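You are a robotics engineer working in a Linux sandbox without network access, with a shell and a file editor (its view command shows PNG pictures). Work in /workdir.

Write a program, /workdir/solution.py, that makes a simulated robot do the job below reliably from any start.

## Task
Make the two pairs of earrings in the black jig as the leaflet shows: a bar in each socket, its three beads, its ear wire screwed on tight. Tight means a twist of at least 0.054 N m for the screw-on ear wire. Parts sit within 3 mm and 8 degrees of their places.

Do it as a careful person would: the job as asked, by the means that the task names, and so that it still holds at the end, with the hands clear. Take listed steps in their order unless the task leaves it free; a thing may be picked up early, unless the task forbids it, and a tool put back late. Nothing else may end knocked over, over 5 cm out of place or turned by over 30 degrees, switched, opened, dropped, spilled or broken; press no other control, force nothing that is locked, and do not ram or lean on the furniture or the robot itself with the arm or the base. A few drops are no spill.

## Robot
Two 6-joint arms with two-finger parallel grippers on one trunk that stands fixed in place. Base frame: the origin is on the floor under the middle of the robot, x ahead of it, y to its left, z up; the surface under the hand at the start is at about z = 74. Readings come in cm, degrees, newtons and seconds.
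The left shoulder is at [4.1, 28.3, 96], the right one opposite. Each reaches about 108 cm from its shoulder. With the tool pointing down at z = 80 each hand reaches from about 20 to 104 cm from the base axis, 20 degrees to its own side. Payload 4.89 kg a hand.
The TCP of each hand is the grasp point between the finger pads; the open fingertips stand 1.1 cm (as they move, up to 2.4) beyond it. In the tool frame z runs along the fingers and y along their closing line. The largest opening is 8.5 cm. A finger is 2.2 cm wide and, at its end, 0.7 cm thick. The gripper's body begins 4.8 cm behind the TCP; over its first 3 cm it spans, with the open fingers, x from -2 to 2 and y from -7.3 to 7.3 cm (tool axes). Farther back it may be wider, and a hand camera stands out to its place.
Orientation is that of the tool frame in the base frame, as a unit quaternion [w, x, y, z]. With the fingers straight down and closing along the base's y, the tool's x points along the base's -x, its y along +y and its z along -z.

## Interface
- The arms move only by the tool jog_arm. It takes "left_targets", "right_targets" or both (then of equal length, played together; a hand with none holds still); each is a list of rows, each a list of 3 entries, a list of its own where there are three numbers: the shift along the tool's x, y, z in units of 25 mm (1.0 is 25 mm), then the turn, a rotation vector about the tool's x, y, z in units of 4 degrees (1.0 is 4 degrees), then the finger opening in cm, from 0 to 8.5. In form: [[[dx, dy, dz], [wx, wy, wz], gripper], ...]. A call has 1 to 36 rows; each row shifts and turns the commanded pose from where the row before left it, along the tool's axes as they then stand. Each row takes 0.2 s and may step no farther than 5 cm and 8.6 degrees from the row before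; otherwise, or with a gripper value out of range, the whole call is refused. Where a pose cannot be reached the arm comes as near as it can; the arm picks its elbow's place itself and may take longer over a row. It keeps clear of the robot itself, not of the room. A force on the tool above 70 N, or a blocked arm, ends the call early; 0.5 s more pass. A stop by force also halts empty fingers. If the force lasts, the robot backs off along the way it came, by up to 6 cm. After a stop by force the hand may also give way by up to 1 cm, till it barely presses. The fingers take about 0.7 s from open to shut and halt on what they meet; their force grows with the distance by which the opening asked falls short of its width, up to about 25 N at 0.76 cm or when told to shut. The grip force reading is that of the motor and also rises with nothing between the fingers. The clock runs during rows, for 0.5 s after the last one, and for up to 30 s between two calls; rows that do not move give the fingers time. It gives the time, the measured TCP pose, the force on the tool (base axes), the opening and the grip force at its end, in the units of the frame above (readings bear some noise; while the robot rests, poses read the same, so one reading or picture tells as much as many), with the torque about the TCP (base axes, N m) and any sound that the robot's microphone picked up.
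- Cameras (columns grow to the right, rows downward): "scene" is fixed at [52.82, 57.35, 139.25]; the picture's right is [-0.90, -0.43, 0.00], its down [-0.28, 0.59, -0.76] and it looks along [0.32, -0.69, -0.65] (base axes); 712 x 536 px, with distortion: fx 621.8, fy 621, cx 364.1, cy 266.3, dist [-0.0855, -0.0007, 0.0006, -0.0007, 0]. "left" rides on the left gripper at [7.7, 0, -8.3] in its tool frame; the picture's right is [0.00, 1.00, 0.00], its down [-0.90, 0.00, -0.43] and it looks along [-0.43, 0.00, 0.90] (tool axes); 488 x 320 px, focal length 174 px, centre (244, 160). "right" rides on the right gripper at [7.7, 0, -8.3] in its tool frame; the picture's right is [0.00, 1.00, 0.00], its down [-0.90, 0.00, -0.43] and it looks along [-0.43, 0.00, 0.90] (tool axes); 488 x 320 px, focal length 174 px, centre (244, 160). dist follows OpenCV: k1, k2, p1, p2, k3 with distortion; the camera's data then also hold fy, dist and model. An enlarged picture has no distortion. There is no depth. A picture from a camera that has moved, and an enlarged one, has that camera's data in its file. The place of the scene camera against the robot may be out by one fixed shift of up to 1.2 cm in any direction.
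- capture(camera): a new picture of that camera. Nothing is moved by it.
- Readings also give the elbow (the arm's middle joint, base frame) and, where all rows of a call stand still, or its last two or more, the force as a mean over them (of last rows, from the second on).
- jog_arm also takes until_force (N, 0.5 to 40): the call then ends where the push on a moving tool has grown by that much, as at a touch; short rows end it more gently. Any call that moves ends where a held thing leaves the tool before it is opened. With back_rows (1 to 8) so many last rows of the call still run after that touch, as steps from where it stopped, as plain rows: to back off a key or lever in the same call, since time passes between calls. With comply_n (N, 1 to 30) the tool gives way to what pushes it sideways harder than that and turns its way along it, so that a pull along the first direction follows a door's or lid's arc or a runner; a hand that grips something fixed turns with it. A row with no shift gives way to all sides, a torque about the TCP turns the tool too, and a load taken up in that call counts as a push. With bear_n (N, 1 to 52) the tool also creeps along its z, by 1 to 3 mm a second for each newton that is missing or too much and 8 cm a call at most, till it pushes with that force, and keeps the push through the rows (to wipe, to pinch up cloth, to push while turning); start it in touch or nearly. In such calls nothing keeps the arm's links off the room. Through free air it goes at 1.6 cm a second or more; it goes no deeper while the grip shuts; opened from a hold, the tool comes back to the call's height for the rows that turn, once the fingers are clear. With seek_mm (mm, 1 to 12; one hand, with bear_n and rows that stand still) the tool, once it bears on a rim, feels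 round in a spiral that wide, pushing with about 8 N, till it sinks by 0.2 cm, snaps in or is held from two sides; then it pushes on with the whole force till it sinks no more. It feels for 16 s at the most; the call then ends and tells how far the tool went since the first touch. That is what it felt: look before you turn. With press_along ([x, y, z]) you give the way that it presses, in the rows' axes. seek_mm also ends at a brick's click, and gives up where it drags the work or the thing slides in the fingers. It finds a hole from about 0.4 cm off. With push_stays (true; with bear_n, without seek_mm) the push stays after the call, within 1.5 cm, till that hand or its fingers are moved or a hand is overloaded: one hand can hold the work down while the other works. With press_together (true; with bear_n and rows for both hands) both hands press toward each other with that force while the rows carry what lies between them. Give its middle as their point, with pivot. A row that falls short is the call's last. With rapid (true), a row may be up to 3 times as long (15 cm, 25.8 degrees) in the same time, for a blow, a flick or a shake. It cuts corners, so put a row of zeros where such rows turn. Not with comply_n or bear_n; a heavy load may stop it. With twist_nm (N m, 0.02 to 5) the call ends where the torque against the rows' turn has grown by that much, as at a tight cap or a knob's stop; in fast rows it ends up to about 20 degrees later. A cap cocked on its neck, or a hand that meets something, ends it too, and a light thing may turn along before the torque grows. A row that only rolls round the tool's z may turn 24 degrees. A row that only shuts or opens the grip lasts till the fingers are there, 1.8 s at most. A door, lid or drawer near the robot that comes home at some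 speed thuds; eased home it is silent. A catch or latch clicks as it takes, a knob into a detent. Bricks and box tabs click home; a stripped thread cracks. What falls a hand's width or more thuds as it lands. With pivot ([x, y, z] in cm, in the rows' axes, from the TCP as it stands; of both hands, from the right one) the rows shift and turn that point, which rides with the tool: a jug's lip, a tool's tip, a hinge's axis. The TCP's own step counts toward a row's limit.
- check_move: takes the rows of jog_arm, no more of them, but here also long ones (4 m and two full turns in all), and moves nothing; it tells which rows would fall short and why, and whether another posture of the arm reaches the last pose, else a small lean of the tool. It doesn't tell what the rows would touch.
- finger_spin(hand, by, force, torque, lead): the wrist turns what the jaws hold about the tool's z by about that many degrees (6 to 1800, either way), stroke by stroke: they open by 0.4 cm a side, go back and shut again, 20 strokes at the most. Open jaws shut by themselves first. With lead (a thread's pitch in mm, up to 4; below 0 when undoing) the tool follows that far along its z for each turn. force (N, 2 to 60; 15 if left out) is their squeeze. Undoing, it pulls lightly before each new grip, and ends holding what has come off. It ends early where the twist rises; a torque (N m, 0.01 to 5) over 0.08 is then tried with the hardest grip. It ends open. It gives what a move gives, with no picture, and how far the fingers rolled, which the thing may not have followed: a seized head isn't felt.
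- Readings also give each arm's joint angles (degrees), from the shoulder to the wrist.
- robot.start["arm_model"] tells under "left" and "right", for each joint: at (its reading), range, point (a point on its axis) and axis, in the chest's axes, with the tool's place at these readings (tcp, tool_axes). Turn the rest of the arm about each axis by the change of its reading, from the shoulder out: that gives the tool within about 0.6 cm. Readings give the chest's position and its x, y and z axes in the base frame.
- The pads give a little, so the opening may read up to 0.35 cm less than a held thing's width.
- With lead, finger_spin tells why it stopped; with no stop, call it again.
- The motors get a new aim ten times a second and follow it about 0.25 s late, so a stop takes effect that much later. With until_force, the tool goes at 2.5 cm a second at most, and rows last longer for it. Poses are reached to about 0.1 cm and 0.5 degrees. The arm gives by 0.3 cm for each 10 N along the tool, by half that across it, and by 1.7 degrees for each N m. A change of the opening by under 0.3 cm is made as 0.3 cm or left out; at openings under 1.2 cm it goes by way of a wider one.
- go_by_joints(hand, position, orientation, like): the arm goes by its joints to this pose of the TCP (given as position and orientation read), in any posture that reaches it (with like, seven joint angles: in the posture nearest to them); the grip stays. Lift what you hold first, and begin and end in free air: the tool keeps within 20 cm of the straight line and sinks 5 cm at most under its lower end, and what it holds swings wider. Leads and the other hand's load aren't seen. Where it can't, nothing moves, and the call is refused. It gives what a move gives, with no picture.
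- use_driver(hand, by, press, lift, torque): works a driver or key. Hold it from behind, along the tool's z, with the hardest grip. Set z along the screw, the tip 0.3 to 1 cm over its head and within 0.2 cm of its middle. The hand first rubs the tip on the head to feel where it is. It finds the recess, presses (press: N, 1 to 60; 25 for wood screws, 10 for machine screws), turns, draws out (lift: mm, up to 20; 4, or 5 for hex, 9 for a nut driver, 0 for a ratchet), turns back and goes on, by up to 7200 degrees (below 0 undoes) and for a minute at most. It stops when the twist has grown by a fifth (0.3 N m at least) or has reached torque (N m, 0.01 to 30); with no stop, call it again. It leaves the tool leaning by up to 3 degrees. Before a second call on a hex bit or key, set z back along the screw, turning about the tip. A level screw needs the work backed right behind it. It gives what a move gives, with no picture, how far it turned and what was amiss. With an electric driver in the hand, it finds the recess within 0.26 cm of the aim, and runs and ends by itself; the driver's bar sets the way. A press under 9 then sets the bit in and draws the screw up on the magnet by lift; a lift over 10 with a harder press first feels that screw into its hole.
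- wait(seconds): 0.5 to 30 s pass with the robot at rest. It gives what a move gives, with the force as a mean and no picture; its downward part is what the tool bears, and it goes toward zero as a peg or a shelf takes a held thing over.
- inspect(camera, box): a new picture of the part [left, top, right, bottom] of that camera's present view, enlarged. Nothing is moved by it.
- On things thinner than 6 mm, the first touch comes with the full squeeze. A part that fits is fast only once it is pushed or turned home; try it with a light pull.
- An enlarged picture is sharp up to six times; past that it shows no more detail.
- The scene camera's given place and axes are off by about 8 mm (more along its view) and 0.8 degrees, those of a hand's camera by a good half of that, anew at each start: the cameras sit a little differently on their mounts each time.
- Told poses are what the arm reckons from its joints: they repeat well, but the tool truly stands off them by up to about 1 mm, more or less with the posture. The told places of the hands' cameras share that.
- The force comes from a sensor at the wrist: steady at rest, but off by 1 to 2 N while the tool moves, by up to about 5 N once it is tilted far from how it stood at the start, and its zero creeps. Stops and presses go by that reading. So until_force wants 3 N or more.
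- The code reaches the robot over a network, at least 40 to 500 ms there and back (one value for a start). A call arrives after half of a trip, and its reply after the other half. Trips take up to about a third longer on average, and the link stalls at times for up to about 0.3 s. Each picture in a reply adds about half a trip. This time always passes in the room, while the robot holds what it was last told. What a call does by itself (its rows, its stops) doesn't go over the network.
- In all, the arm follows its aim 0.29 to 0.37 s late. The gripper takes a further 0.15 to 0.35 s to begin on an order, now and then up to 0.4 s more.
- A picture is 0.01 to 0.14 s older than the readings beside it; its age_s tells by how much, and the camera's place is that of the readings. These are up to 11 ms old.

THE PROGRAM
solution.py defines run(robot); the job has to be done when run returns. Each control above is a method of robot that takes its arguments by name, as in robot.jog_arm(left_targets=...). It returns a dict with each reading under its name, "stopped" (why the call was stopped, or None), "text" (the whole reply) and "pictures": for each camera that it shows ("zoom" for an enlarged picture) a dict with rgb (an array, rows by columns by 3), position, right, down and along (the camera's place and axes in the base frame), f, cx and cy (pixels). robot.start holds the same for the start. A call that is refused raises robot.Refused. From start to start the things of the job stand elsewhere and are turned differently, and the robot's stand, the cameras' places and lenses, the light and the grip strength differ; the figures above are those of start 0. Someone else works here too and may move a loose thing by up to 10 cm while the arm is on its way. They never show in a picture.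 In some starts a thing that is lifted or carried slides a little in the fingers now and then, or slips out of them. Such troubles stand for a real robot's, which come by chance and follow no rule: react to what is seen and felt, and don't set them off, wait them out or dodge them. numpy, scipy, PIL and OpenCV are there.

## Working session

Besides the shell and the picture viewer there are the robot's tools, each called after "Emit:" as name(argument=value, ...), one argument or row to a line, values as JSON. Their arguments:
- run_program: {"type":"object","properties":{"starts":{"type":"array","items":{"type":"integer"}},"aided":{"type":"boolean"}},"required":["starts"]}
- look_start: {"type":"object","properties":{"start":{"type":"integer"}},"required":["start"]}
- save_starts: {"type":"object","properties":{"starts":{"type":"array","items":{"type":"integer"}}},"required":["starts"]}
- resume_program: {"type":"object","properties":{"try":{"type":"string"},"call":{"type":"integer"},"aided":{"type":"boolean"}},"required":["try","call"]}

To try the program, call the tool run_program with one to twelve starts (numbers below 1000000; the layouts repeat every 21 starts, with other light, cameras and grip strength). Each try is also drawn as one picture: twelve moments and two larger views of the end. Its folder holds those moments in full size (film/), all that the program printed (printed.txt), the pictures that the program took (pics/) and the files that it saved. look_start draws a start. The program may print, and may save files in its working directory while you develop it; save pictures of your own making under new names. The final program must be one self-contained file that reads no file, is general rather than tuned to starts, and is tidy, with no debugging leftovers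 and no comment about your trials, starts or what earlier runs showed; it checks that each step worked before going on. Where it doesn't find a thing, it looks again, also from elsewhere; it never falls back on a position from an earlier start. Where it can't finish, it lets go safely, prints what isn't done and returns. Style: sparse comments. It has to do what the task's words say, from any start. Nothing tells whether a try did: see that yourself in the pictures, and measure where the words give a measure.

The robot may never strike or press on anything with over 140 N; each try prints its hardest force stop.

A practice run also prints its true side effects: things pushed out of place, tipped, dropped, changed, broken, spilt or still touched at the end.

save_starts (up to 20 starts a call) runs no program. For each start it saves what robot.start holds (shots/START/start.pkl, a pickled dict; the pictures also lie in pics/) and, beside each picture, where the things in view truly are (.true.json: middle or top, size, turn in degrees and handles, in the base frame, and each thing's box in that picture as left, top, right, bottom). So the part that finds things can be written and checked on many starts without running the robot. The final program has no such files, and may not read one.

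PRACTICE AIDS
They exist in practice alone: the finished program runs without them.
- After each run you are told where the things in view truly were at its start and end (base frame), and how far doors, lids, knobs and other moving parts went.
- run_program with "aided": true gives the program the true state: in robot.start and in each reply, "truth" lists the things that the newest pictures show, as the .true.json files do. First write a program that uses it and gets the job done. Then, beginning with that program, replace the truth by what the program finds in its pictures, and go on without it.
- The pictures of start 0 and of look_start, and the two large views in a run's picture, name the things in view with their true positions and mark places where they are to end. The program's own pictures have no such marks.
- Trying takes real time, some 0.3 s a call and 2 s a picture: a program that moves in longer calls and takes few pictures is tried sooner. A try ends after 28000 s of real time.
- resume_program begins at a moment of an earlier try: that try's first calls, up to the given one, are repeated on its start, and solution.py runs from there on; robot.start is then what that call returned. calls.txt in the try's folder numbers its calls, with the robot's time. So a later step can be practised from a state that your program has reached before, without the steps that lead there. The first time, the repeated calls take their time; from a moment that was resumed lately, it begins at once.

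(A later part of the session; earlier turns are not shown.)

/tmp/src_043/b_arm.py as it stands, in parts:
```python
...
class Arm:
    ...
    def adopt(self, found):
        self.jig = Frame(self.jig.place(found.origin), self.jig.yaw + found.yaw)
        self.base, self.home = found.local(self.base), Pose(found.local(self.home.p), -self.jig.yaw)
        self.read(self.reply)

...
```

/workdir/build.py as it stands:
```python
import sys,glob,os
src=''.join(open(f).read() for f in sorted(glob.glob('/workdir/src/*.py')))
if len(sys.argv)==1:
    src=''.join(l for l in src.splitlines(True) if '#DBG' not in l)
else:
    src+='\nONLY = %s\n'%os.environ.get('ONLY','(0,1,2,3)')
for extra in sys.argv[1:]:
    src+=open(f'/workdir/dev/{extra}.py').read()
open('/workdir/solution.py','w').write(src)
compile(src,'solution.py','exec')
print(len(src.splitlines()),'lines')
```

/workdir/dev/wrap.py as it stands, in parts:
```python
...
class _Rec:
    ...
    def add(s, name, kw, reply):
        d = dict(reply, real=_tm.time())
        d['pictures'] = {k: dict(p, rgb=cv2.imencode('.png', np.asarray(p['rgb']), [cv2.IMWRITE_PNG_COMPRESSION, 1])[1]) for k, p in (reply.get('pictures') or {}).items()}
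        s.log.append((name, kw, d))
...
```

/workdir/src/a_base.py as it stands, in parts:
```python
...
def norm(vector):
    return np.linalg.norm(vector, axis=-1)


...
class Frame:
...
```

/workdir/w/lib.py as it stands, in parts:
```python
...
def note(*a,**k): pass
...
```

Emit:
run_program(
  starts=[110,96,113,114,99,112],
)

```text
start 110: the program ran to its end; ended at 1684 s after 890 calls; force stops 0; side effects: none; picture: runs/049_start110/film.png
truly, at the start (base frame, cm): earring bar middle [89.7, 3.3, 77.6], turned -90.0 degrees; chunky pink bicone middle [73.1, 0.5, 75.6], turned 75.0 degrees; silver rondelle middle [81.2, 13.5, 75.2], turned -9.0 degrees; chunky pink bicone middle [77.1, 6.9, 75.6], turned 31.0 degrees; earring bar middle [89.7, 7.9, 77.6], turned -90.0 degrees; chunky pink bicone middle [90.6, 18.6, 74.8], turned -52.0 degrees; silver rondelle middle [71.2, 15.4, 75.2], turned 150.0 degrees; chunky pink bicone middle [78.8, 2.7, 75.6], turned 117.0 degrees; earring bar middle [89.7, -23.7, 77.6], turned -90.0 degrees; chunky purple bicone middle [70.4, -7.5, 75.6], turned 112.0 degrees; silver rondelle middle [70.7, -17.8, 75.2], turned -67.0 degrees; chunky teal bicone middle [78.9, -0.8, 75.6], turned 50.0 degrees; earring bar middle [89.7, -28.3, 77.6], turned -90.0 degrees; chunky purple bicone middle [83.6, -32.6, 75.6], turned -13.0 degrees; silver rondelle middle [83.6, -22.6, 75.2], turned -127.0 degrees; chunky teal bicone middle [72.9, -43.9, 74.8], turned 168.0 degrees
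truly, at the end (base frame, cm): chunky pink bicone middle [84.2, -8.0, 80.3], turned 80.0 degrees; chunky pink bicone middle [84.2, -3.5, 80.3], turned 3.0 degrees; earring bar middle [84.3, -3.6, 78.8], turned -95.0 degrees; chunky pink bicone middle [84.3, -3.5, 77.9], turned -19.0 degrees; silver rondelle middle [84.2, -16.7, 79.1], turned 86.0 degrees; chunky pink bicone middle [84.2, -7.9, 77.9], turned 117.0 degrees; earring bar middle [84.2, -12.4, 78.8], turned -95.0 degrees; chunky purple bicone middle [84.3, -16.7, 77.9], turned 162.0 degrees; silver rondelle middle [84.3, -8.0, 79.1], turned -66.0 degrees; chunky teal bicone middle [84.2, -12.4, 80.3], turned 80.0 degrees; earring bar middle [84.2, -16.8, 78.8], turned -94.0 degrees; chunky purple bicone middle [84.2, -12.4, 77.9], turned 72.0 degrees; silver rondelle middle [84.2, -12.4, 79.1], turned 134.0 degrees; chunky teal bicone middle [84.2, -16.8, 80.3], turned -145.0 degrees; screw-on ear wire middle [84.6, -8.0, 82.6], turned 175.0 degrees; screw-on ear wire middle [84.3, -3.9, 82.6], turned 104.0 degrees
18 cal left [ 84.13 -10.19  76.55] -0.13 [-0.2  -0.44  0.09  0.01  0.29 -0.16] 1.0
35 cal right [ 84.23 -10.16  76.53] 0.34 [-0.05  0.43 -0.32  0.2   0.12  0.43] 0.98
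37 leaflet [16.6  -1.6  -2.48] -4.1999999999999975 0.76
96 survey missing [] t 135.3
293 TROUBLE rondelle 1 <run_path>.Trouble: the rondelle is not where it was None 2.48
299 not there rondelle [-13.51  -7.55  -1.28]
332 TROUBLE rondelle 2 <run_path>.Trouble: the hand was stopped on its way stopped in row 4 (right hand): the held thing left the tool; the commanded pose is now the measured one 0.0
353 TROUBLE rondelle 2 <run_path>.Trouble: the hand was stopped on its way stopped in row 9 (right hand): the held thing left the tool; the commanded pose is now the measured one 0.0
507 push wire True 0.1 [ 0.03 -0.02] [ 2.91 -2.59  3.5 ]
568 tight 14 22 0.26 1.23 t 915.6
577 plan wire 1 left [-18.53  16.3   -1.89] lies 88 tilt 0 [-0.66  1.02  1.93] 4.276629546310089 2.3 None t 928.0
582 grip wire left 3.08 2.98 [-0.01 -0.06  0.01]
583 LAY DOWN wire 1
584 TROUBLE wire 1 <run_path>.Trouble: the hand was stopped on its way stopped in row 7 (left hand): the held thing left the tool; the commanded pose is now the measured one 2.48
606 plan wire 1 left [-18.91  14.3   -1.92] lies 89 tilt 0 [-0.66  1.03  1.89] 4.264031051171789 2.2 None t 1025.9
611 grip wire left 3.04 2.96 [-0.03  0.03 -0.01]
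612 LAY DOWN wire 1
633 TROUBLE wire 1 <run_path>.Trouble: the hand was stopped on its way stopped in row 19 (right hand): the held thing left the tool; the commanded pose is now the measured one 0.0
659 push wire True 0.09 [0.08 0.  ] [ 2.7  -1.89  2.  ]
717 tight 13 156 0.2 1.19 t 1282.9
738 push wire True 0.1 [0.01 0.05] [-0.08  4.1   2.1 ]
799 tight 14 16 0.22 1.19 t 1476.5
822 push wire True 0.11 [ 0.08 -0.06] [0.31 1.1  2.7 ]
882 tight 13 188 0.2 1.19 t 1670.3
calls 891 real 2726 cpu 206

start 96: the program ran to its end; ended at 1735 s after 810 calls; force stops 0; side effects: none; picture: runs/049_start96/film.png
truly, at the start (base frame, cm): earring bar middle [61.7, 4.7, 77.6], turned 0.0 degrees; chunky pink bicone middle [69.7, -12.9, 75.6], turned 65.0 degrees; silver rondelle middle [63.4, -14.0, 75.2], turned -1.0 degrees; chunky pink bicone middle [85.1, -8.1, 75.6], turned 102.0 degrees; earring bar middle [57.1, 4.7, 77.6], turned 0.0 degrees; chunky pink bicone middle [62.7, -9.5, 75.6], turned 71.0 degrees; silver rondelle middle [53.8, -13.2, 75.2], turned 148.0 degrees; chunky pink bicone middle [46.4, -0.7, 74.8], turned -94.0 degrees; earring bar middle [88.7, 4.7, 77.6], turned 0.0 degrees; chunky purple bicone middle [90.1, -17.1, 75.6], turned 81.0 degrees; silver rondelle middle [63.0, -6.1, 75.2], turned -115.0 degrees; chunky teal bicone middle [94.9, -19.7, 74.8], turned 64.0 degrees; earring bar middle [93.3, 4.7, 77.6], turned 0.0 degrees; chunky purple bicone middle [107.0, -9.3, 74.8], turned -60.0 degrees; silver rondelle middle [86.0, -15.7, 75.2], turned -142.0 degrees; chunky teal bicone middle [98.5, -11.6, 75.6], turned -57.0 degrees
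truly, at the end (base frame, cm): earring bar middle [73.0, -0.9, 78.8], turned -3.0 degrees; chunky pink bicone middle [68.6, -0.8, 80.3], turned 95.0 degrees; silver rondelle middle [81.8, -0.8, 79.1], turned 2.0 degrees; chunky pink bicone middle [73.0, -0.9, 80.3], turned -176.0 degrees; earring bar middle [68.6, -0.9, 78.8], turned -1.0 degrees; chunky pink bicone middle [73.0, -0.9, 77.9], turned 27.0 degrees; silver rondelle middle [68.6, -0.8, 79.1], turned -164.0 degrees; chunky pink bicone middle [68.6, -0.8, 77.9], turned -61.0 degrees; earring bar middle [77.4, -0.9, 78.8], turned -63.0 degrees; chunky purple bicone middle [77.4, -0.9, 77.9], turned 72.0 degrees; silver rondelle middle [73.0, -0.9, 79.1], turned -61.0 degrees; chunky teal bicone middle [81.8, -0.8, 80.3], turned 4.0 degrees; earring bar middle [81.8, -0.9, 78.8], turned -4.0 degrees; chunky purple bicone middle [81.9, -0.9, 77.9], turned 26.0 degrees; silver rondelle middle [77.4, -0.9, 79.1], turned 145.0 degrees; chunky teal bicone middle [77.4, -0.9, 80.3], turned -38.0 degrees
18 cal left [75.1  -0.85 76.52] 89.89 [-0.06 -0.37  0.29 -0.63 -0.07  0.21] 1.0
35 cal right [75.14 -0.75 76.47] 90.16 [ 0.34 -0.5  -0.2  -0.25 -0.1   0.01] 0.97
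38 leaflet [15.4   1.2  -2.48] 5.600000000000005 0.84
102 survey missing [] t 178.6
163 push bar True 0.36 [0.06 0.  ] [ 0.5  0.  -0.4]
168 push bar True 0.54 [-0.04 -0.07] [0.2 0.1 0.4]
460 push wire True 0.07 [0.05 0.04] [ 0.59 -4.6   4.3 ]
517 tight 13 184 0.27 1.24 t 992.3
526 plan wire 1 right [ 7.37 28.1  -1.9 ] lies 86 tilt -28 [-0.86 -0.    2.13] 2.376249326888073 4.0 None t 1004.5
533 LAY DOWN wire 1
558 push wire True 0.1 [0.03 0.02] [-0.31 -2.4   3.  ]
618 tight 14 15 0.18 1.19 t 1248.6
627 plan wire 2 right [ -9.33 -11.84  -1.11] lies 89 tilt 0 [-0.5  -0.    1.93] 2.5 1.5 None t 1260.3
636 LAY DOWN wire 2
661 push wire True 0.1 [0.   0.03] [-0.81 -3.2   3.1 ]
721 tight 14 19 0.22 1.19 t 1503.9
742 push wire True 0.09 [0.02 0.04] [-0.51 -3.2   3.2 ]
802 tight 14 12 0.24 1.24 t 1718.0
calls 811 real 2707 cpu 112

start 113: the program ran to its end; ended at 1742 s after 888 calls; force stops 0; side effects: none; picture: runs/049_start113/film.png
truly, at the start (base frame, cm): earring bar middle [89.7, 13.3, 77.6], turned -90.0 degrees; chunky pink bicone middle [74.1, 10.6, 75.6], turned -33.0 degrees; silver rondelle middle [69.7, -10.9, 75.2], turned 142.0 degrees; chunky pink bicone middle [73.0, -7.7, 75.6], turned 177.0 degrees; earring bar middle [89.7, 17.9, 77.6], turned -90.0 degrees; chunky pink bicone middle [82.0, 29.7, 74.8], turned -114.0 degrees; silver rondelle middle [66.0, 20.8, 74.4], turned 142.0 degrees; chunky pink bicone middle [71.5, 6.2, 75.6], turned -63.0 degrees; earring bar middle [89.7, -13.7, 77.6], turned -90.0 degrees; chunky purple bicone middle [69.1, -5.6, 75.6], turned 178.0 degrees; silver rondelle middle [82.7, -20.1, 75.2], turned -47.0 degrees; chunky teal bicone middle [65.3, -5.2, 74.8], turned 105.0 degrees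; earring bar middle [89.7, -18.3, 77.6], turned -90.0 degrees; chunky purple bicone middle [73.0, -25.1, 75.6], turned 179.0 degrees; silver rondelle middle [71.5, -1.0, 75.2], turned -35.0 degrees; chunky teal bicone middle [90.0, -32.8, 74.8], turned -36.0 degrees
truly, at the end (base frame, cm): chunky pink bicone middle [84.1, 2.0, 77.9], turned -65.0 degrees; silver rondelle middle [84.2, -6.8, 79.1], turned 144.0 degrees; chunky pink bicone middle [84.2, 2.0, 80.3], turned -177.0 degrees; earring bar middle [84.2, 6.4, 78.8], turned -91.0 degrees; chunky pink bicone middle [84.2, 6.4, 77.9], turned 117.0 degrees; chunky pink bicone middle [84.2, 6.4, 80.3], turned -72.0 degrees; earring bar middle [84.2, -2.4, 78.8], turned -93.0 degrees; chunky purple bicone middle [84.1, -2.3, 77.9], turned -155.0 degrees; silver rondelle middle [84.1, -2.4, 79.1], turned -25.0 degrees; chunky teal bicone middle [84.2, -2.4, 80.3], turned 143.0 degrees; earring bar middle [84.2, -6.8, 78.8], turned -94.0 degrees; chunky purple bicone middle [84.3, -6.8, 77.9], turned -65.0 degrees; chunky teal bicone middle [84.2, -6.8, 80.3], turned 4.0 degrees; screw-on ear wire middle [84.0, -7.1, 82.6], turned 56.0 degrees; screw-on ear wire middle [84.4, 6.2, 82.6], turned 134.0 degrees; screw-on ear wire middle [84.5, -2.5, 82.6], turned 155.0 degrees
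18 cal left [84.28 -0.13 76.46] -0.26 [-0.17 -0.2   0.15 -0.45  0.11  0.38] 0.99
35 cal right [84.17 -0.2  76.48] -0.14 [-0.31  0.09 -0.44 -0.11  0.08 -0.41] 0.96
37 leaflet [15.8   6.8  -2.48] -2.799999999999997 0.88
92 survey missing [] t 134.3
354 LAY DOWN pink 0
461 push wire True 0.07 [0.08 0.03] [ 0.  -0.4 -0.9]
519 tight 13 172 0.29 1.2 t 910.9
528 plan wire 1 left [-15.73  11.8   -1.1 ] lies 89 tilt 0 [ 1.1  -0.9   1.92] 4.232923296332352 2.1 None t 921.4
535 grip wire left 3.0 2.93 [ 0.03 -0.03  0.03]
536 LAY DOWN wire 1
562 push wire True 0.15 [-0.    0.01] [-0.7  0.4  0.4]
619 tight 13 162 0.23 1.2 t 1142.8
628 plan wire 2 right [-15.39 -15.98  -1.11] lies 88 tilt 0 [ 0.46 -0.93  1.9 ] 4.4760567353717535 2.5 None t 1155.7
635 grip wire right 3.24 3.18 [-0.03  0.02  0.03]
636 LAY DOWN wire 2
661 push wire True 0.09 [0.05 0.03] [-1.3 -0.3  0.1]
722 tight 14 9 0.26 1.23 t 1375.6
731 plan wire 3 left [-15.39   3.22  -1.09] lies 88 tilt 0 [0.46 1.03 1.92] 4.2738742476803235 2.5 None t 1388.6
736 grip wire left 3.0 2.97 [ 0.06  0.01 -0.03]
737 LAY DOWN wire 3
759 TROUBLE wire 3 <run_path>.Trouble: the hand was stopped on its way stopped in row 11 (right hand): the held thing left the tool; the commanded pose is now the measured one 0.0
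782 LAY DOWN wire 3
803 not there wire [-12.04  -0.11  -1.52]
820 push wire True 0.09 [ 0.03 -0.07] [ 0.4  0.9 -0.1]
880 tight 13 178 0.25 1.2 t 1727.4
calls 889 real 2792 cpu 162

start 114: the program ran to its end; ended at 1512 s after 889 calls; force stops 0; side effects: none; picture: runs/049_start114/film.png
truly, at the start (base frame, cm): earring bar middle [89.7, 13.3, 77.6], turned -90.0 degrees; chunky pink bicone middle [72.4, 23.0, 75.6], turned 64.0 degrees; silver rondelle middle [65.5, -5.1, 74.4], turned 100.0 degrees; chunky pink bicone middle [81.5, 14.6, 75.6], turned 75.0 degrees; earring bar middle [89.7, 17.9, 77.6], turned -90.0 degrees; chunky pink bicone middle [73.4, -10.6, 75.6], turned -125.0 degrees; silver rondelle middle [68.0, -14.1, 75.2], turned 180.0 degrees; chunky pink bicone middle [68.1, 6.1, 75.6], turned 32.0 degrees; earring bar middle [89.7, -13.7, 77.6], turned -90.0 degrees; chunky purple bicone middle [72.5, 0.0, 75.6], turned 98.0 degrees; silver rondelle middle [68.8, -19.1, 75.2], turned -113.0 degrees; chunky teal bicone middle [72.5, -5.5, 75.6], turned -82.0 degrees; earring bar middle [89.7, -18.3, 77.6], turned -90.0 degrees; chunky purple bicone middle [89.9, -28.4, 74.8], turned -151.0 degrees; silver rondelle middle [65.8, -1.0, 74.4], turned 160.0 degrees; chunky teal bicone middle [77.6, -30.9, 74.8], turned 9.0 degrees
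truly, at the end (base frame, cm): earring bar middle [84.2, 2.0, 78.8], turned -152.0 degrees; chunky pink bicone middle [84.1, 6.4, 80.3], turned 55.0 degrees; silver rondelle middle [84.2, 2.0, 79.1], turned 122.0 degrees; chunky pink bicone middle [84.1, 6.3, 77.9], turned 27.0 degrees; earring bar middle [84.1, 6.4, 78.8], turned -91.0 degrees; chunky pink bicone middle [84.2, 2.0, 80.3], turned -132.0 degrees; silver rondelle middle [84.1, -2.3, 79.1], turned -160.0 degrees; chunky pink bicone middle [84.2, 2.0, 77.9], turned -62.0 degrees; earring bar middle [84.1, -2.4, 78.8], turned -92.0 degrees; chunky purple bicone middle [84.1, -2.3, 77.9], turned 70.0 degrees; silver rondelle middle [84.1, -6.7, 79.1], turned -74.0 degrees; chunky teal bicone middle [84.1, -2.3, 80.3], turned -87.0 degrees; earring bar middle [84.1, -6.8, 78.8], turned -95.0 degrees; chunky purple bicone middle [84.1, -6.7, 77.9], turned 25.0 degrees; silver rondelle middle [84.1, 6.4, 79.1], turned 136.0 degrees; chunky teal bicone middle [84.1, -6.7, 80.3], turned 46.0 degrees
18 cal left [84.1  -0.16 76.41] -0.2 [-0.06 -0.65 -0.07 -0.47 -0.03  0.03] 0.98
35 cal right [84.17 -0.3  76.36] -0.51 [-0.01 -0.13  0.72 -0.04  0.49  0.49] 0.98
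37 leaflet [15.8  -7.6  -2.48] 7.000000000000007 0.97
92 survey missing [] t 102.9
125 TROUBLE bar 1 <run_path>.Trouble: the hand was stopped on its way stopped in row 1 (left hand): the held thing left the tool; the commanded pose is now the measured one 0.0
133 plan bar 1 left [ 5.48 12.91 -0.82] lies 98 tilt 0 [-2.17  0.    1.77] 1.5 6.3 None t 165.3
139 LAY DOWN bar 1
150 plan bar 1 left [-9.57  5.88 -1.05] lies 96 tilt 36 [0.8  0.   2.06] 2.7 4.0 None t 192.9
157 LAY DOWN bar 1
200 push bar True 0.26 [0.02 0.08] [0.19 0.8  0.8 ]
379 TROUBLE rondelle 3 <run_path>.Trouble: the hand was stopped on its way stopped in row 8 (right hand): the held thing left the tool; the commanded pose is now the measured one 0.0
494 plan wire 0 left [-6.2  29.13 -1.91] lies 87 tilt 0 [-0.66  0.9   1.88] 4.2368768528701395 1.9 None t 594.0
500 grip wire left 3.0 2.94 [-0.01  0.    0.01]
501 LAY DOWN wire 0
510 plan wire 0 left [-8.71 25.41 -1.11] lies 88 tilt 0 [ 0.67 -0.9   1.83] 4.234662615741903 2.1 None t 704.2
515 grip wire left 3.0 2.93 [0.06 0.   0.08]
516 LAY DOWN wire 0
536 push wire True 0.08 [ 0.02 -0.04] [0.2 0.4 2.4]
595 tight 13 156 0.23 1.2 t 891.6
622 push wire True 0.13 [0.01 0.1 ] [2.1  0.81 1.7 ]
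683 tight 14 14 0.23 1.24 t 1085.6
692 plan wire 2 right [ -0.1  -13.47  -1.14] lies 86 tilt -6 [-0.65  0.9   1.93] 4.241946032667216 2.3 None t 1096.5
697 grip wire right 3.0 2.94 [ 0.04 -0.02  0.07]
698 LAY DOWN wire 2
724 push wire True 0.31 [-0.05 -0.  ] [0.2 0.  1.6]
727 caught? 0.67 0.7 0.02 of 0.32 lean 50
732 push wire True 0.06 [ 0.12 -0.02] [ 0.61 -0.89  0.8 ]
793 tight 14 10 0.22 1.24 t 1304.8
820 push wire True 0.1 [-0.01 -0.01] [ 1.61 -1.19  1.6 ]
881 tight 14 19 0.23 1.24 t 1499.3
calls 890 real 2615 cpu 131

start 99: the program ran to its end; ended at 1580 s after 833 calls; force stops 0; side effects: none; picture: runs/049_start99/film.png
truly, at the start (base frame, cm): earring bar middle [89.7, 13.3, 77.6], turned -90.0 degrees; chunky pink bicone middle [74.6, 9.7, 75.6], turned 79.0 degrees; silver rondelle middle [67.9, -14.8, 75.2], turned -61.0 degrees; chunky pink bicone middle [77.9, 15.2, 75.6], turned -173.0 degrees; earring bar middle [89.7, 17.9, 77.6], turned -90.0 degrees; chunky pink bicone middle [70.3, 22.6, 75.6], turned 30.0 degrees; silver rondelle middle [72.2, 30.6, 74.4], turned -153.0 degrees; chunky pink bicone middle [65.4, -6.1, 74.8], turned 113.0 degrees; earring bar middle [89.7, -13.7, 77.6], turned -90.0 degrees; chunky purple bicone middle [75.8, -13.5, 75.6], turned 156.0 degrees; silver rondelle middle [68.3, 14.0, 75.2], turned 105.0 degrees; chunky teal bicone middle [69.7, 9.3, 75.6], turned -63.0 degrees; earring bar middle [89.7, -18.3, 77.6], turned -90.0 degrees; chunky purple bicone middle [79.6, -24.5, 75.6], turned 167.0 degrees; silver rondelle middle [73.3, -19.5, 75.2], turned 70.0 degrees; chunky teal bicone middle [80.3, -21.2, 75.6], turned -144.0 degrees
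truly, at the end (base frame, cm): earring bar middle [84.2, 2.0, 78.8], turned -89.0 degrees; chunky pink bicone middle [84.2, 1.9, 77.9], turned 71.0 degrees; silver rondelle middle [84.2, -6.8, 79.1], turned -52.0 degrees; chunky pink bicone middle [84.1, 6.4, 77.9], turned 164.0 degrees; earring bar middle [84.2, 6.4, 78.8], turned -90.0 degrees; chunky pink bicone middle [84.2, 6.4, 80.3], turned 6.0 degrees; silver rondelle middle [84.2, 6.4, 79.1], turned -163.0 degrees; chunky pink bicone middle [84.2, 2.0, 80.3], turned 127.0 degrees; earring bar middle [84.2, -2.4, 78.8], turned -93.0 degrees; chunky purple bicone middle [84.2, -2.5, 77.9], turned -154.0 degrees; silver rondelle middle [84.2, 1.9, 79.1], turned 87.0 degrees; chunky teal bicone middle [84.2, -6.8, 80.3], turned -41.0 degrees; earring bar middle [84.2, -6.8, 78.8], turned -95.0 degrees; chunky purple bicone middle [84.2, -6.8, 77.9], turned -63.0 degrees; silver rondelle middle [84.2, -2.5, 79.1], turned 70.0 degrees; chunky teal bicone middle [84.2, -2.4, 80.3], turned -176.0 degrees
18 cal left [84.25 -0.23 76.56] -0.02 [ 0.15 -0.04 -0.19  0.14 -0.25  0.15] 0.98
35 cal right [84.15 -0.14 76.49] -0.11 [ 0.09  0.2  -0.32  0.41  0.04 -0.62] 0.97
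37 leaflet [17.4   9.2  -2.48] 1.400000000000004 0.87
96 survey missing [] t 126.1
432 plan wire 0 left [ 6.77 27.82 -1.77] lies 65 tilt 0 [ 0.81 -0.01  1.87] 2.3602398094189687 3.5 None t 637.0
439 LAY DOWN wire 0
457 LAY DOWN wire 0
481 push wire True 0.08 [-0.02  0.02] [-2.2  1.  -0.2]
540 tight 13 164 0.36 1.23 t 916.1
565 push wire True 0.16 [ 0.04 -0.  ] [ 0.2 -0.8  0.8]
622 tight 13 167 0.28 1.2 t 1105.4
631 plan wire 2 right [-16.03 -19.83  -1.16] lies 90 tilt 0 [ 1.37 -0.9   1.91] 4.230203205152633 2.4 None t 1117.8
636 grip wire right 3.0 2.93 [-0.02 -0.03  0.  ]
637 LAY DOWN wire 2
661 push wire True 0.1 [-0.04  0.03] [-0.5 -0.   1. ]
724 tight 14 20 0.28 1.2 t 1335.3
733 plan wire 3 right [-18.97   1.49  -1.91] lies 91 tilt 0 [-0.66  1.03  1.83] 4.259482209203156 2.3 None t 1345.4
739 grip wire right 3.04 2.96 [0.05 0.01 0.08]
740 LAY DOWN wire 3
764 push wire True 0.09 [0.01 0.11] [-0.5 -0.8  0.9]
825 tight 14 40 0.31 1.2 t 1566.3
calls 834 real 2486 cpu 116

start 112: the program ran to its end; ended at 1602 s after 832 calls; force stops 0; side effects: none; picture: runs/049_start112/film.png
truly, at the start (base frame, cm): earring bar middle [89.7, 13.3, 77.6], turned -90.0 degrees; chunky pink bicone middle [61.4, -5.6, 74.7], turned 117.0 degrees; silver rondelle middle [73.2, 17.5, 75.2], turned 154.0 degrees; chunky pink bicone middle [69.7, -0.5, 75.6], turned -49.0 degrees; earring bar middle [89.7, 17.9, 77.6], turned -90.0 degrees; chunky pink bicone middle [76.4, 28.4, 74.8], turned 128.0 degrees; silver rondelle middle [76.5, 8.9, 75.2], turned -114.0 degrees; chunky pink bicone middle [70.6, 24.3, 75.6], turned -93.0 degrees; earring bar middle [89.7, -13.7, 77.6], turned -90.0 degrees; chunky purple bicone middle [65.3, -13.7, 74.8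], turned 87.0 degrees; silver rondelle middle [69.6, -15.0, 75.2], turned -109.0 degrees; chunky teal bicone middle [72.9, 7.1, 75.6], turned 151.0 degrees; earring bar middle [89.7, -18.3, 77.6], turned -90.0 degrees; chunky purple bicone middle [81.3, -33.6, 74.8], turned -67.0 degrees; silver rondelle middle [75.5, -13.7, 75.2], turned 110.0 degrees; chunky teal bicone middle [75.4, -21.8, 75.6], turned 136.0 degrees
truly, at the end (base frame, cm): earring bar middle [84.2, 2.0, 78.8], turned -94.0 degrees; chunky pink bicone middle [84.2, 2.0, 80.3], turned 133.0 degrees; silver rondelle middle [84.2, 6.4, 79.1], turned 131.0 degrees; chunky pink bicone middle [84.1, 2.0, 77.9], turned -20.0 degrees; earring bar middle [84.2, 6.4, 78.8], turned -93.0 degrees; chunky pink bicone middle [84.2, 6.4, 77.9], turned 163.0 degrees; silver rondelle middle [84.2, 2.0, 79.1], turned -138.0 degrees; chunky pink bicone middle [84.2, 6.4, 80.3], turned -41.0 degrees; earring bar middle [84.2, -2.4, 78.8], turned -90.0 degrees; chunky purple bicone middle [84.1, -2.4, 77.9], turned 164.0 degrees; silver rondelle middle [84.2, -6.7, 79.1], turned -94.0 degrees; chunky teal bicone middle [84.2, -6.7, 80.3], turned 139.0 degrees; earring bar middle [84.2, -6.8, 78.8], turned -93.0 degrees; chunky purple bicone middle [84.2, -6.7, 77.9], turned -19.0 degrees; silver rondelle middle [84.1, -2.4, 79.1], turned 133.0 degrees; chunky teal bicone middle [84.1, -2.4, 80.3], turned 140.0 degrees
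18 cal left [84.28 -0.17 76.51] 0.03 [ 0.23 -0.24 -0.38  0.14 -0.08 -0.45] 0.99
35 cal right [84.18 -0.25 76.47] -0.4 [-0.15 -0.05  0.61  0.07 -0.13 -0.11] 0.98
37 leaflet [18.2  -2.   -2.48] -4.1999999999999975 0.93
92 survey missing [] t 134.4
333 LAY DOWN rondelle 3
460 plan wire 0 left [-15.77   7.1   -1.06] lies 89 tilt 0 [ 1.09 -0.9   1.91] 4.232475432611383 2.2 None t 706.2
466 grip wire left 3.09 2.93 [0.04 0.06 0.02]
467 LAY DOWN wire 0
487 push wire True 0.27 [-0.01  0.05] [-0.4  2.2  1.7]
490 caught? 0.68 0.65 0.05 of 0.37 lean 52
495 push wire True 0.34 [ 0.22 -0.04] [0.2 1.9 1.8]
498 caught? 0.69 0.65 -0.01 of 0.4 lean 53
503 push wire True 0.07 [-0.08  0.05] [-0.2  3.4  1.8]
569 tight 14 8 0.26 1.22 t 979.5
594 push wire True 0.31 [-0.02 -0.01] [ 1.51 -1.49  4.3 ]
597 caught? 0.7 0.7 0.0 of 0.32 lean 52
603 push wire True 0.1 [0.15 0.06] [ 2.72 -2.48  4.1 ]
662 tight 13 176 0.22 1.19 t 1189.5
683 push wire True 0.06 [-0.01 -0.01] [ 1.01 -1.79  3.1 ]
745 tight 14 12 0.25 1.22 t 1391.9
766 push wire True 0.06 [0.06 0.03] [ 2.11 -1.99  3.6 ]
824 tight 13 182 0.2 1.22 t 1587.9
calls 833 real 2666 cpu 105
```

```bash
cd /workdir; python3 - <<'E'
import glob,re,numpy as np
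v=[]
for f in glob.glob('runs/049_start*/notes.txt'):
    for l in open(f):
        m=re.match(r'\d+ jig (\w+) \[(.*?)\] (\S+)',l)
        if m: v.append([np.linalg.norm(list(map(float,m[2].split()))),abs(float(m[3]))])
v=np.array(v); print(len(v),np.percentile(v,[50,90,99,100],axis=0).round(3).T)
E
grep -c "JIG MOVED" runs/049_start*/notes.txt; grep -h "grip wire" runs/049*/printed.txt | wc -l; ls runs/049_start110/film
```

```text
173 [[0.03  0.049 0.082 0.087]
 [0.02  0.06  0.13  0.14 ]]
runs/049_start110/notes.txt:0
runs/049_start112/notes.txt:0
runs/049_start113/notes.txt:0
runs/049_start114/notes.txt:0
runs/049_start96/notes.txt:0
runs/049_start99/notes.txt:0
11
00_0s.png
01_44s.png
02_103s.png
03_158s.png
04_260s.png
05_401s.png
06_613s.png
07_802s.png
08_989s.png
09_1161s.png
10_1430s.png
11_1684s.png
```

View /workdir/runs/049_start110/film.png

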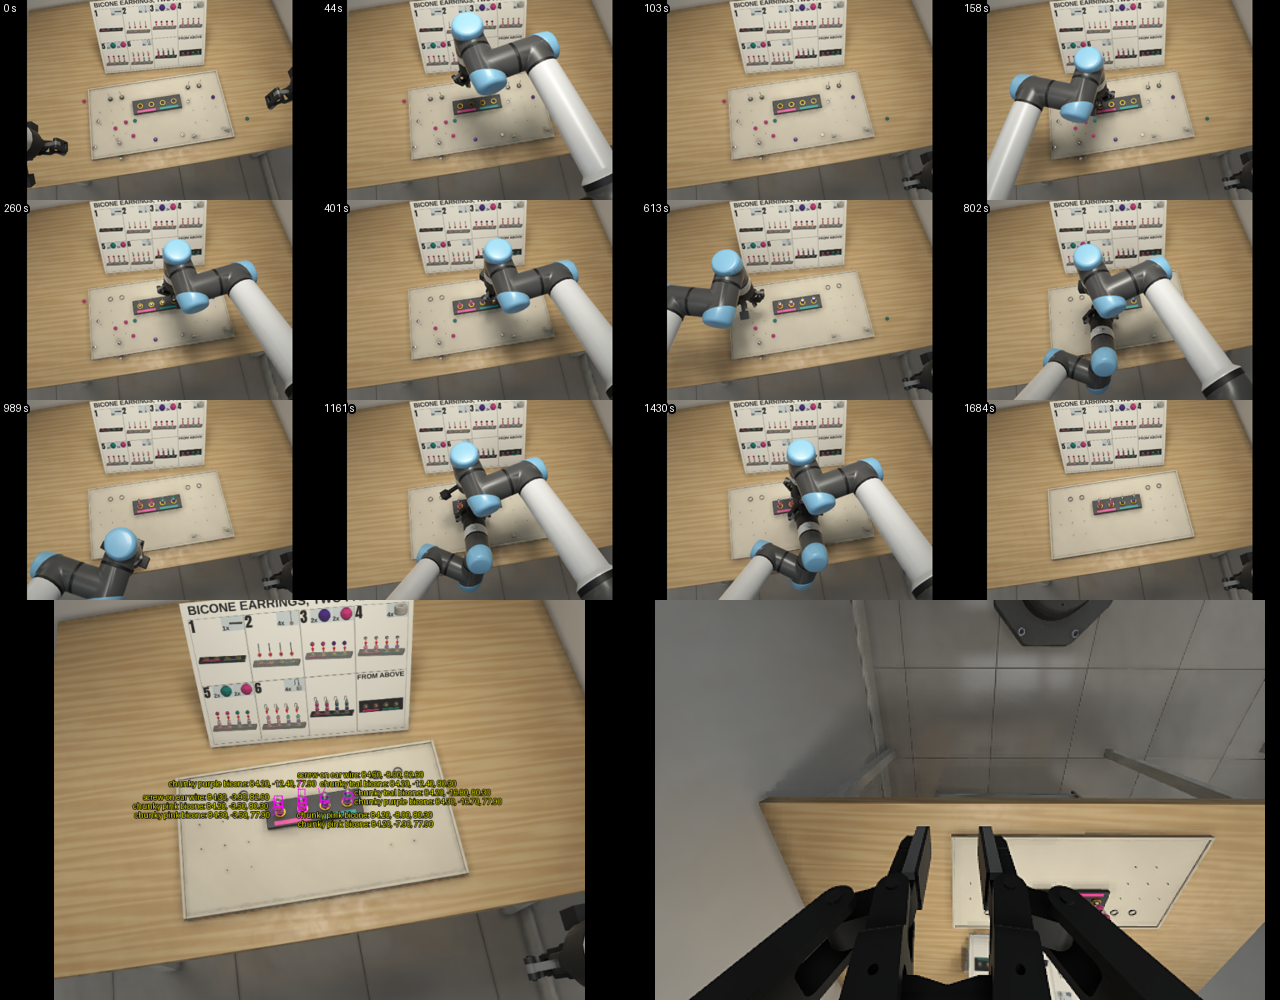

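```bash
cd /workdir; cat > dev/exp2.py <<'E'


_pick, _done = pick, set()
def pick(bench, part, grasp):
    _pick(bench, part, grasp)
    if grasp.seat and part.name in ('wire', 'rondelle') and part.name not in _done:
        _done.add(part.name)
        for arm in bench.arms:
            arm.adopt(Frame((-.42, .16, 0), .4))
        note('FRAME SHIFTED', part.name)
E
ONLY="(1,)" python3 build.py exp2 wrap
```

```text
1732 lines
```

Emit:
run_program(
  starts=[89,84],
  aided=true,
)

```text
start 89: the program ran to its end; ended at 634 s after 352 calls; force stops 0; side effects: none; picture: runs/050_start89/film.png
truly, at the start (base frame, cm): earring bar middle [89.7, 3.3, 77.6], turned -90.0 degrees; chunky pink bicone middle [73.1, 0.5, 75.6], turned 75.0 degrees; silver rondelle middle [81.2, 13.5, 75.2], turned -9.0 degrees; chunky pink bicone middle [77.1, 6.9, 75.6], turned 31.0 degrees; earring bar middle [89.7, 7.9, 77.6], turned -90.0 degrees; chunky pink bicone middle [90.6, 18.6, 74.8], turned -52.0 degrees; silver rondelle middle [71.2, 15.4, 75.2], turned 150.0 degrees; chunky pink bicone middle [78.8, 2.7, 75.6], turned 117.0 degrees; earring bar middle [89.7, -23.7, 77.6], turned -90.0 degrees; chunky purple bicone middle [70.4, -7.5, 75.6], turned 112.0 degrees; silver rondelle middle [70.7, -17.8, 75.2], turned -67.0 degrees; chunky teal bicone middle [78.9, -0.8, 75.6], turned 50.0 degrees; earring bar middle [89.7, -28.3, 77.6], turned -90.0 degrees; chunky purple bicone middle [83.6, -32.6, 75.6], turned -13.0 degrees; silver rondelle middle [83.6, -22.6, 75.2], turned -127.0 degrees; chunky teal bicone middle [72.9, -43.9, 74.8], turned 168.0 degrees
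truly, at the end (base frame, cm): earring bar middle [84.2, -8.0, 78.8], turned -95.0 degrees; chunky pink bicone middle [73.1, 0.5, 75.6], turned 75.0 degrees; silver rondelle middle [84.2, -7.9, 79.1], turned -18.0 degrees; chunky pink bicone middle [84.2, -7.9, 80.3], turned 33.0 degrees; earring bar middle [89.7, 7.9, 77.6], turned -90.0 degrees; chunky pink bicone middle [90.6, 18.6, 74.8], turned -52.0 degrees; silver rondelle middle [71.2, 15.4, 75.2], turned 150.0 degrees; chunky pink bicone middle [84.2, -7.9, 77.9], turned 71.0 degrees; earring bar middle [89.7, -23.7, 77.6], turned -90.0 degrees; chunky purple bicone middle [72.1, -7.5, 75.5], turned 76.0 degrees; silver rondelle middle [70.7, -17.8, 75.2], turned -67.0 degrees; chunky teal bicone middle [78.9, -0.8, 75.6], turned 50.0 degrees; earring bar middle [89.7, -28.3, 77.6], turned -90.0 degrees; chunky purple bicone middle [83.6, -32.6, 75.6], turned -13.0 degrees; silver rondelle middle [83.6, -22.6, 75.2], turned -127.0 degrees; chunky teal bicone middle [72.9, -43.9, 74.8], turned 168.0 degrees
18 cal left [ 84.25 -10.15  76.47] 0.17 [ 0.34  0.22 -0.34  0.17  0.14  0.59] 0.99
35 cal right [ 84.18 -10.16  76.53] 0.03 [-0.25 -0.31 -0.43 -0.12 -0.49 -0.17] 0.99
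37 leaflet [16.6  -1.2  -2.48] -4.1999999999999975 0.76
96 survey missing [] t 131.2
150 FRAME SHIFTED rondelle
161 JIG MOVED
170 leaflet [16.6  -1.2  -2.48] -4.1999999999999975 0.77
205 FRAME SHIFTED wire
211 push wire True 0.18 [-0.02  0.04] [-1.3   0.01 -0.5 ]
218 JIG MOVED
227 leaflet [16.6  -1.2  -2.48] -4.1999999999999975 0.77
234 TROUBLE wire 1 <run_path>.Trouble: the wire did not stay in its place None 2.75
252 plan wire 1 right [-5.72  0.04 -1.09] lies 89 tilt 0 [-0.5   0.    1.93] 2.5 1.4 None t 396.5
258 LAY DOWN wire 1
283 push wire True 0.1 [ 0.12 -0.03] [ 2.7 -3.  -0.5]
344 tight 14 9 0.23 1.19 t 619.9
calls 353 real 767 cpu 55

start 84: the program ran to its end; ended at 691 s after 328 calls; force stops 0; side effects: none; picture: runs/050_start84/film.png
truly, at the start (base frame, cm): earring bar middle [89.7, 13.3, 77.6], turned -90.0 degrees; chunky pink bicone middle [71.5, -14.4, 75.6], turned -132.0 degrees; silver rondelle middle [68.8, 4.6, 75.2], turned 131.0 degrees; chunky pink bicone middle [67.9, 8.2, 75.6], turned -91.0 degrees; earring bar middle [89.7, 17.9, 77.6], turned -90.0 degrees; chunky pink bicone middle [71.1, 22.3, 75.6], turned -90.0 degrees; silver rondelle middle [71.1, -9.6, 75.2], turned -53.0 degrees; chunky pink bicone middle [77.5, 25.6, 75.6], turned 67.0 degrees; earring bar middle [89.7, -13.7, 77.6], turned -90.0 degrees; chunky purple bicone middle [76.1, -18.1, 75.6], turned -170.0 degrees; silver rondelle middle [68.5, -3.5, 75.2], turned -107.0 degrees; chunky teal bicone middle [78.8, -18.6, 75.6], turned -8.0 degrees; earring bar middle [89.7, -18.3, 77.6], turned -90.0 degrees; chunky purple bicone middle [74.8, -24.0, 75.6], turned 104.0 degrees; silver rondelle middle [77.0, -11.0, 75.2], turned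 98.0 degrees; chunky teal bicone middle [78.5, -25.9, 75.6], turned 82.0 degrees
truly, at the end (base frame, cm): earring bar middle [84.2, 2.0, 78.8], turned -94.0 degrees; chunky pink bicone middle [71.5, -14.4, 75.6], turned -132.0 degrees; silver rondelle middle [84.2, 2.0, 79.1], turned 118.0 degrees; chunky pink bicone middle [84.3, 1.9, 77.9], turned -63.0 degrees; earring bar middle [89.7, 17.9, 77.6], turned -90.0 degrees; chunky pink bicone middle [71.1, 22.3, 75.6], turned -90.0 degrees; silver rondelle middle [71.1, -9.6, 75.2], turned -53.0 degrees; chunky pink bicone middle [84.2, 2.0, 80.3], turned 139.0 degrees; earring bar middle [89.7, -13.7, 77.6], turned -90.0 degrees; chunky purple bicone middle [76.1, -18.1, 75.6], turned -170.0 degrees; silver rondelle middle [68.5, -3.5, 75.2], turned -107.0 degrees; chunky teal bicone middle [78.8, -18.6, 75.6], turned -8.0 degrees; earring bar middle [89.7, -18.3, 77.6], turned -90.0 degrees; chunky purple bicone middle [74.8, -24.0, 75.6], turned 104.0 degrees; silver rondelle middle [77.0, -11.0, 75.2], turned 98.0 degrees; chunky teal bicone middle [78.5, -25.9, 75.6], turned 82.0 degrees
18 cal left [84.04 -0.12 76.4 ] 0.22 [-0.52  0.29  0.01  0.39 -0.01  0.83] 0.99
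35 cal right [84.2  -0.17 76.5 ] -0.0 [-0.73 -0.58 -0.14  0.49  0.02 -0.7 ] 1.0
38 leaflet [16.6  -4.   -2.48] 4.200000000000003 0.9
106 survey missing [] t 205.0
156 FRAME SHIFTED rondelle
170 JIG MOVED
180 leaflet [16.6  -4.   -2.48] 4.200000000000003 0.93
205 plan wire 1 left [-0.3  23.31 -1.12] lies 89 tilt 0 [0.41 0.93 1.87] 4.451164114563286 1.9 None t 389.7
210 grip wire left 3.23 3.15 [ 0.01 -0.01 -0.04]
211 LAY DOWN wire 1
231 FRAME SHIFTED wire
237 push wire True 0.27 [ 0.03 -0.09] [-0.2 -0.6  2.7]
240 caught? 0.63 0.62 0.04 of 0.3 lean 53
245 push wire True 0.05 [0.14 0.09] [-0.5 -0.3  2.5]
252 JIG MOVED
262 leaflet [16.6  -4.   -2.48] 4.200000000000003 0.92
320 tight 14 9 0.25 1.19 t 675.0
calls 329 real 818 cpu 88
```

```bash
cd /workdir; python3 build.py && python3 w/unused.py; grep -c "DBG\|note(" solution.py; cp solution.py final_051.py
```

```text
1650 lines
unused def run
unused global _
undefined set()
longest [118, 119, 119, 120, 120, 120, 120, 120] 0
0
```

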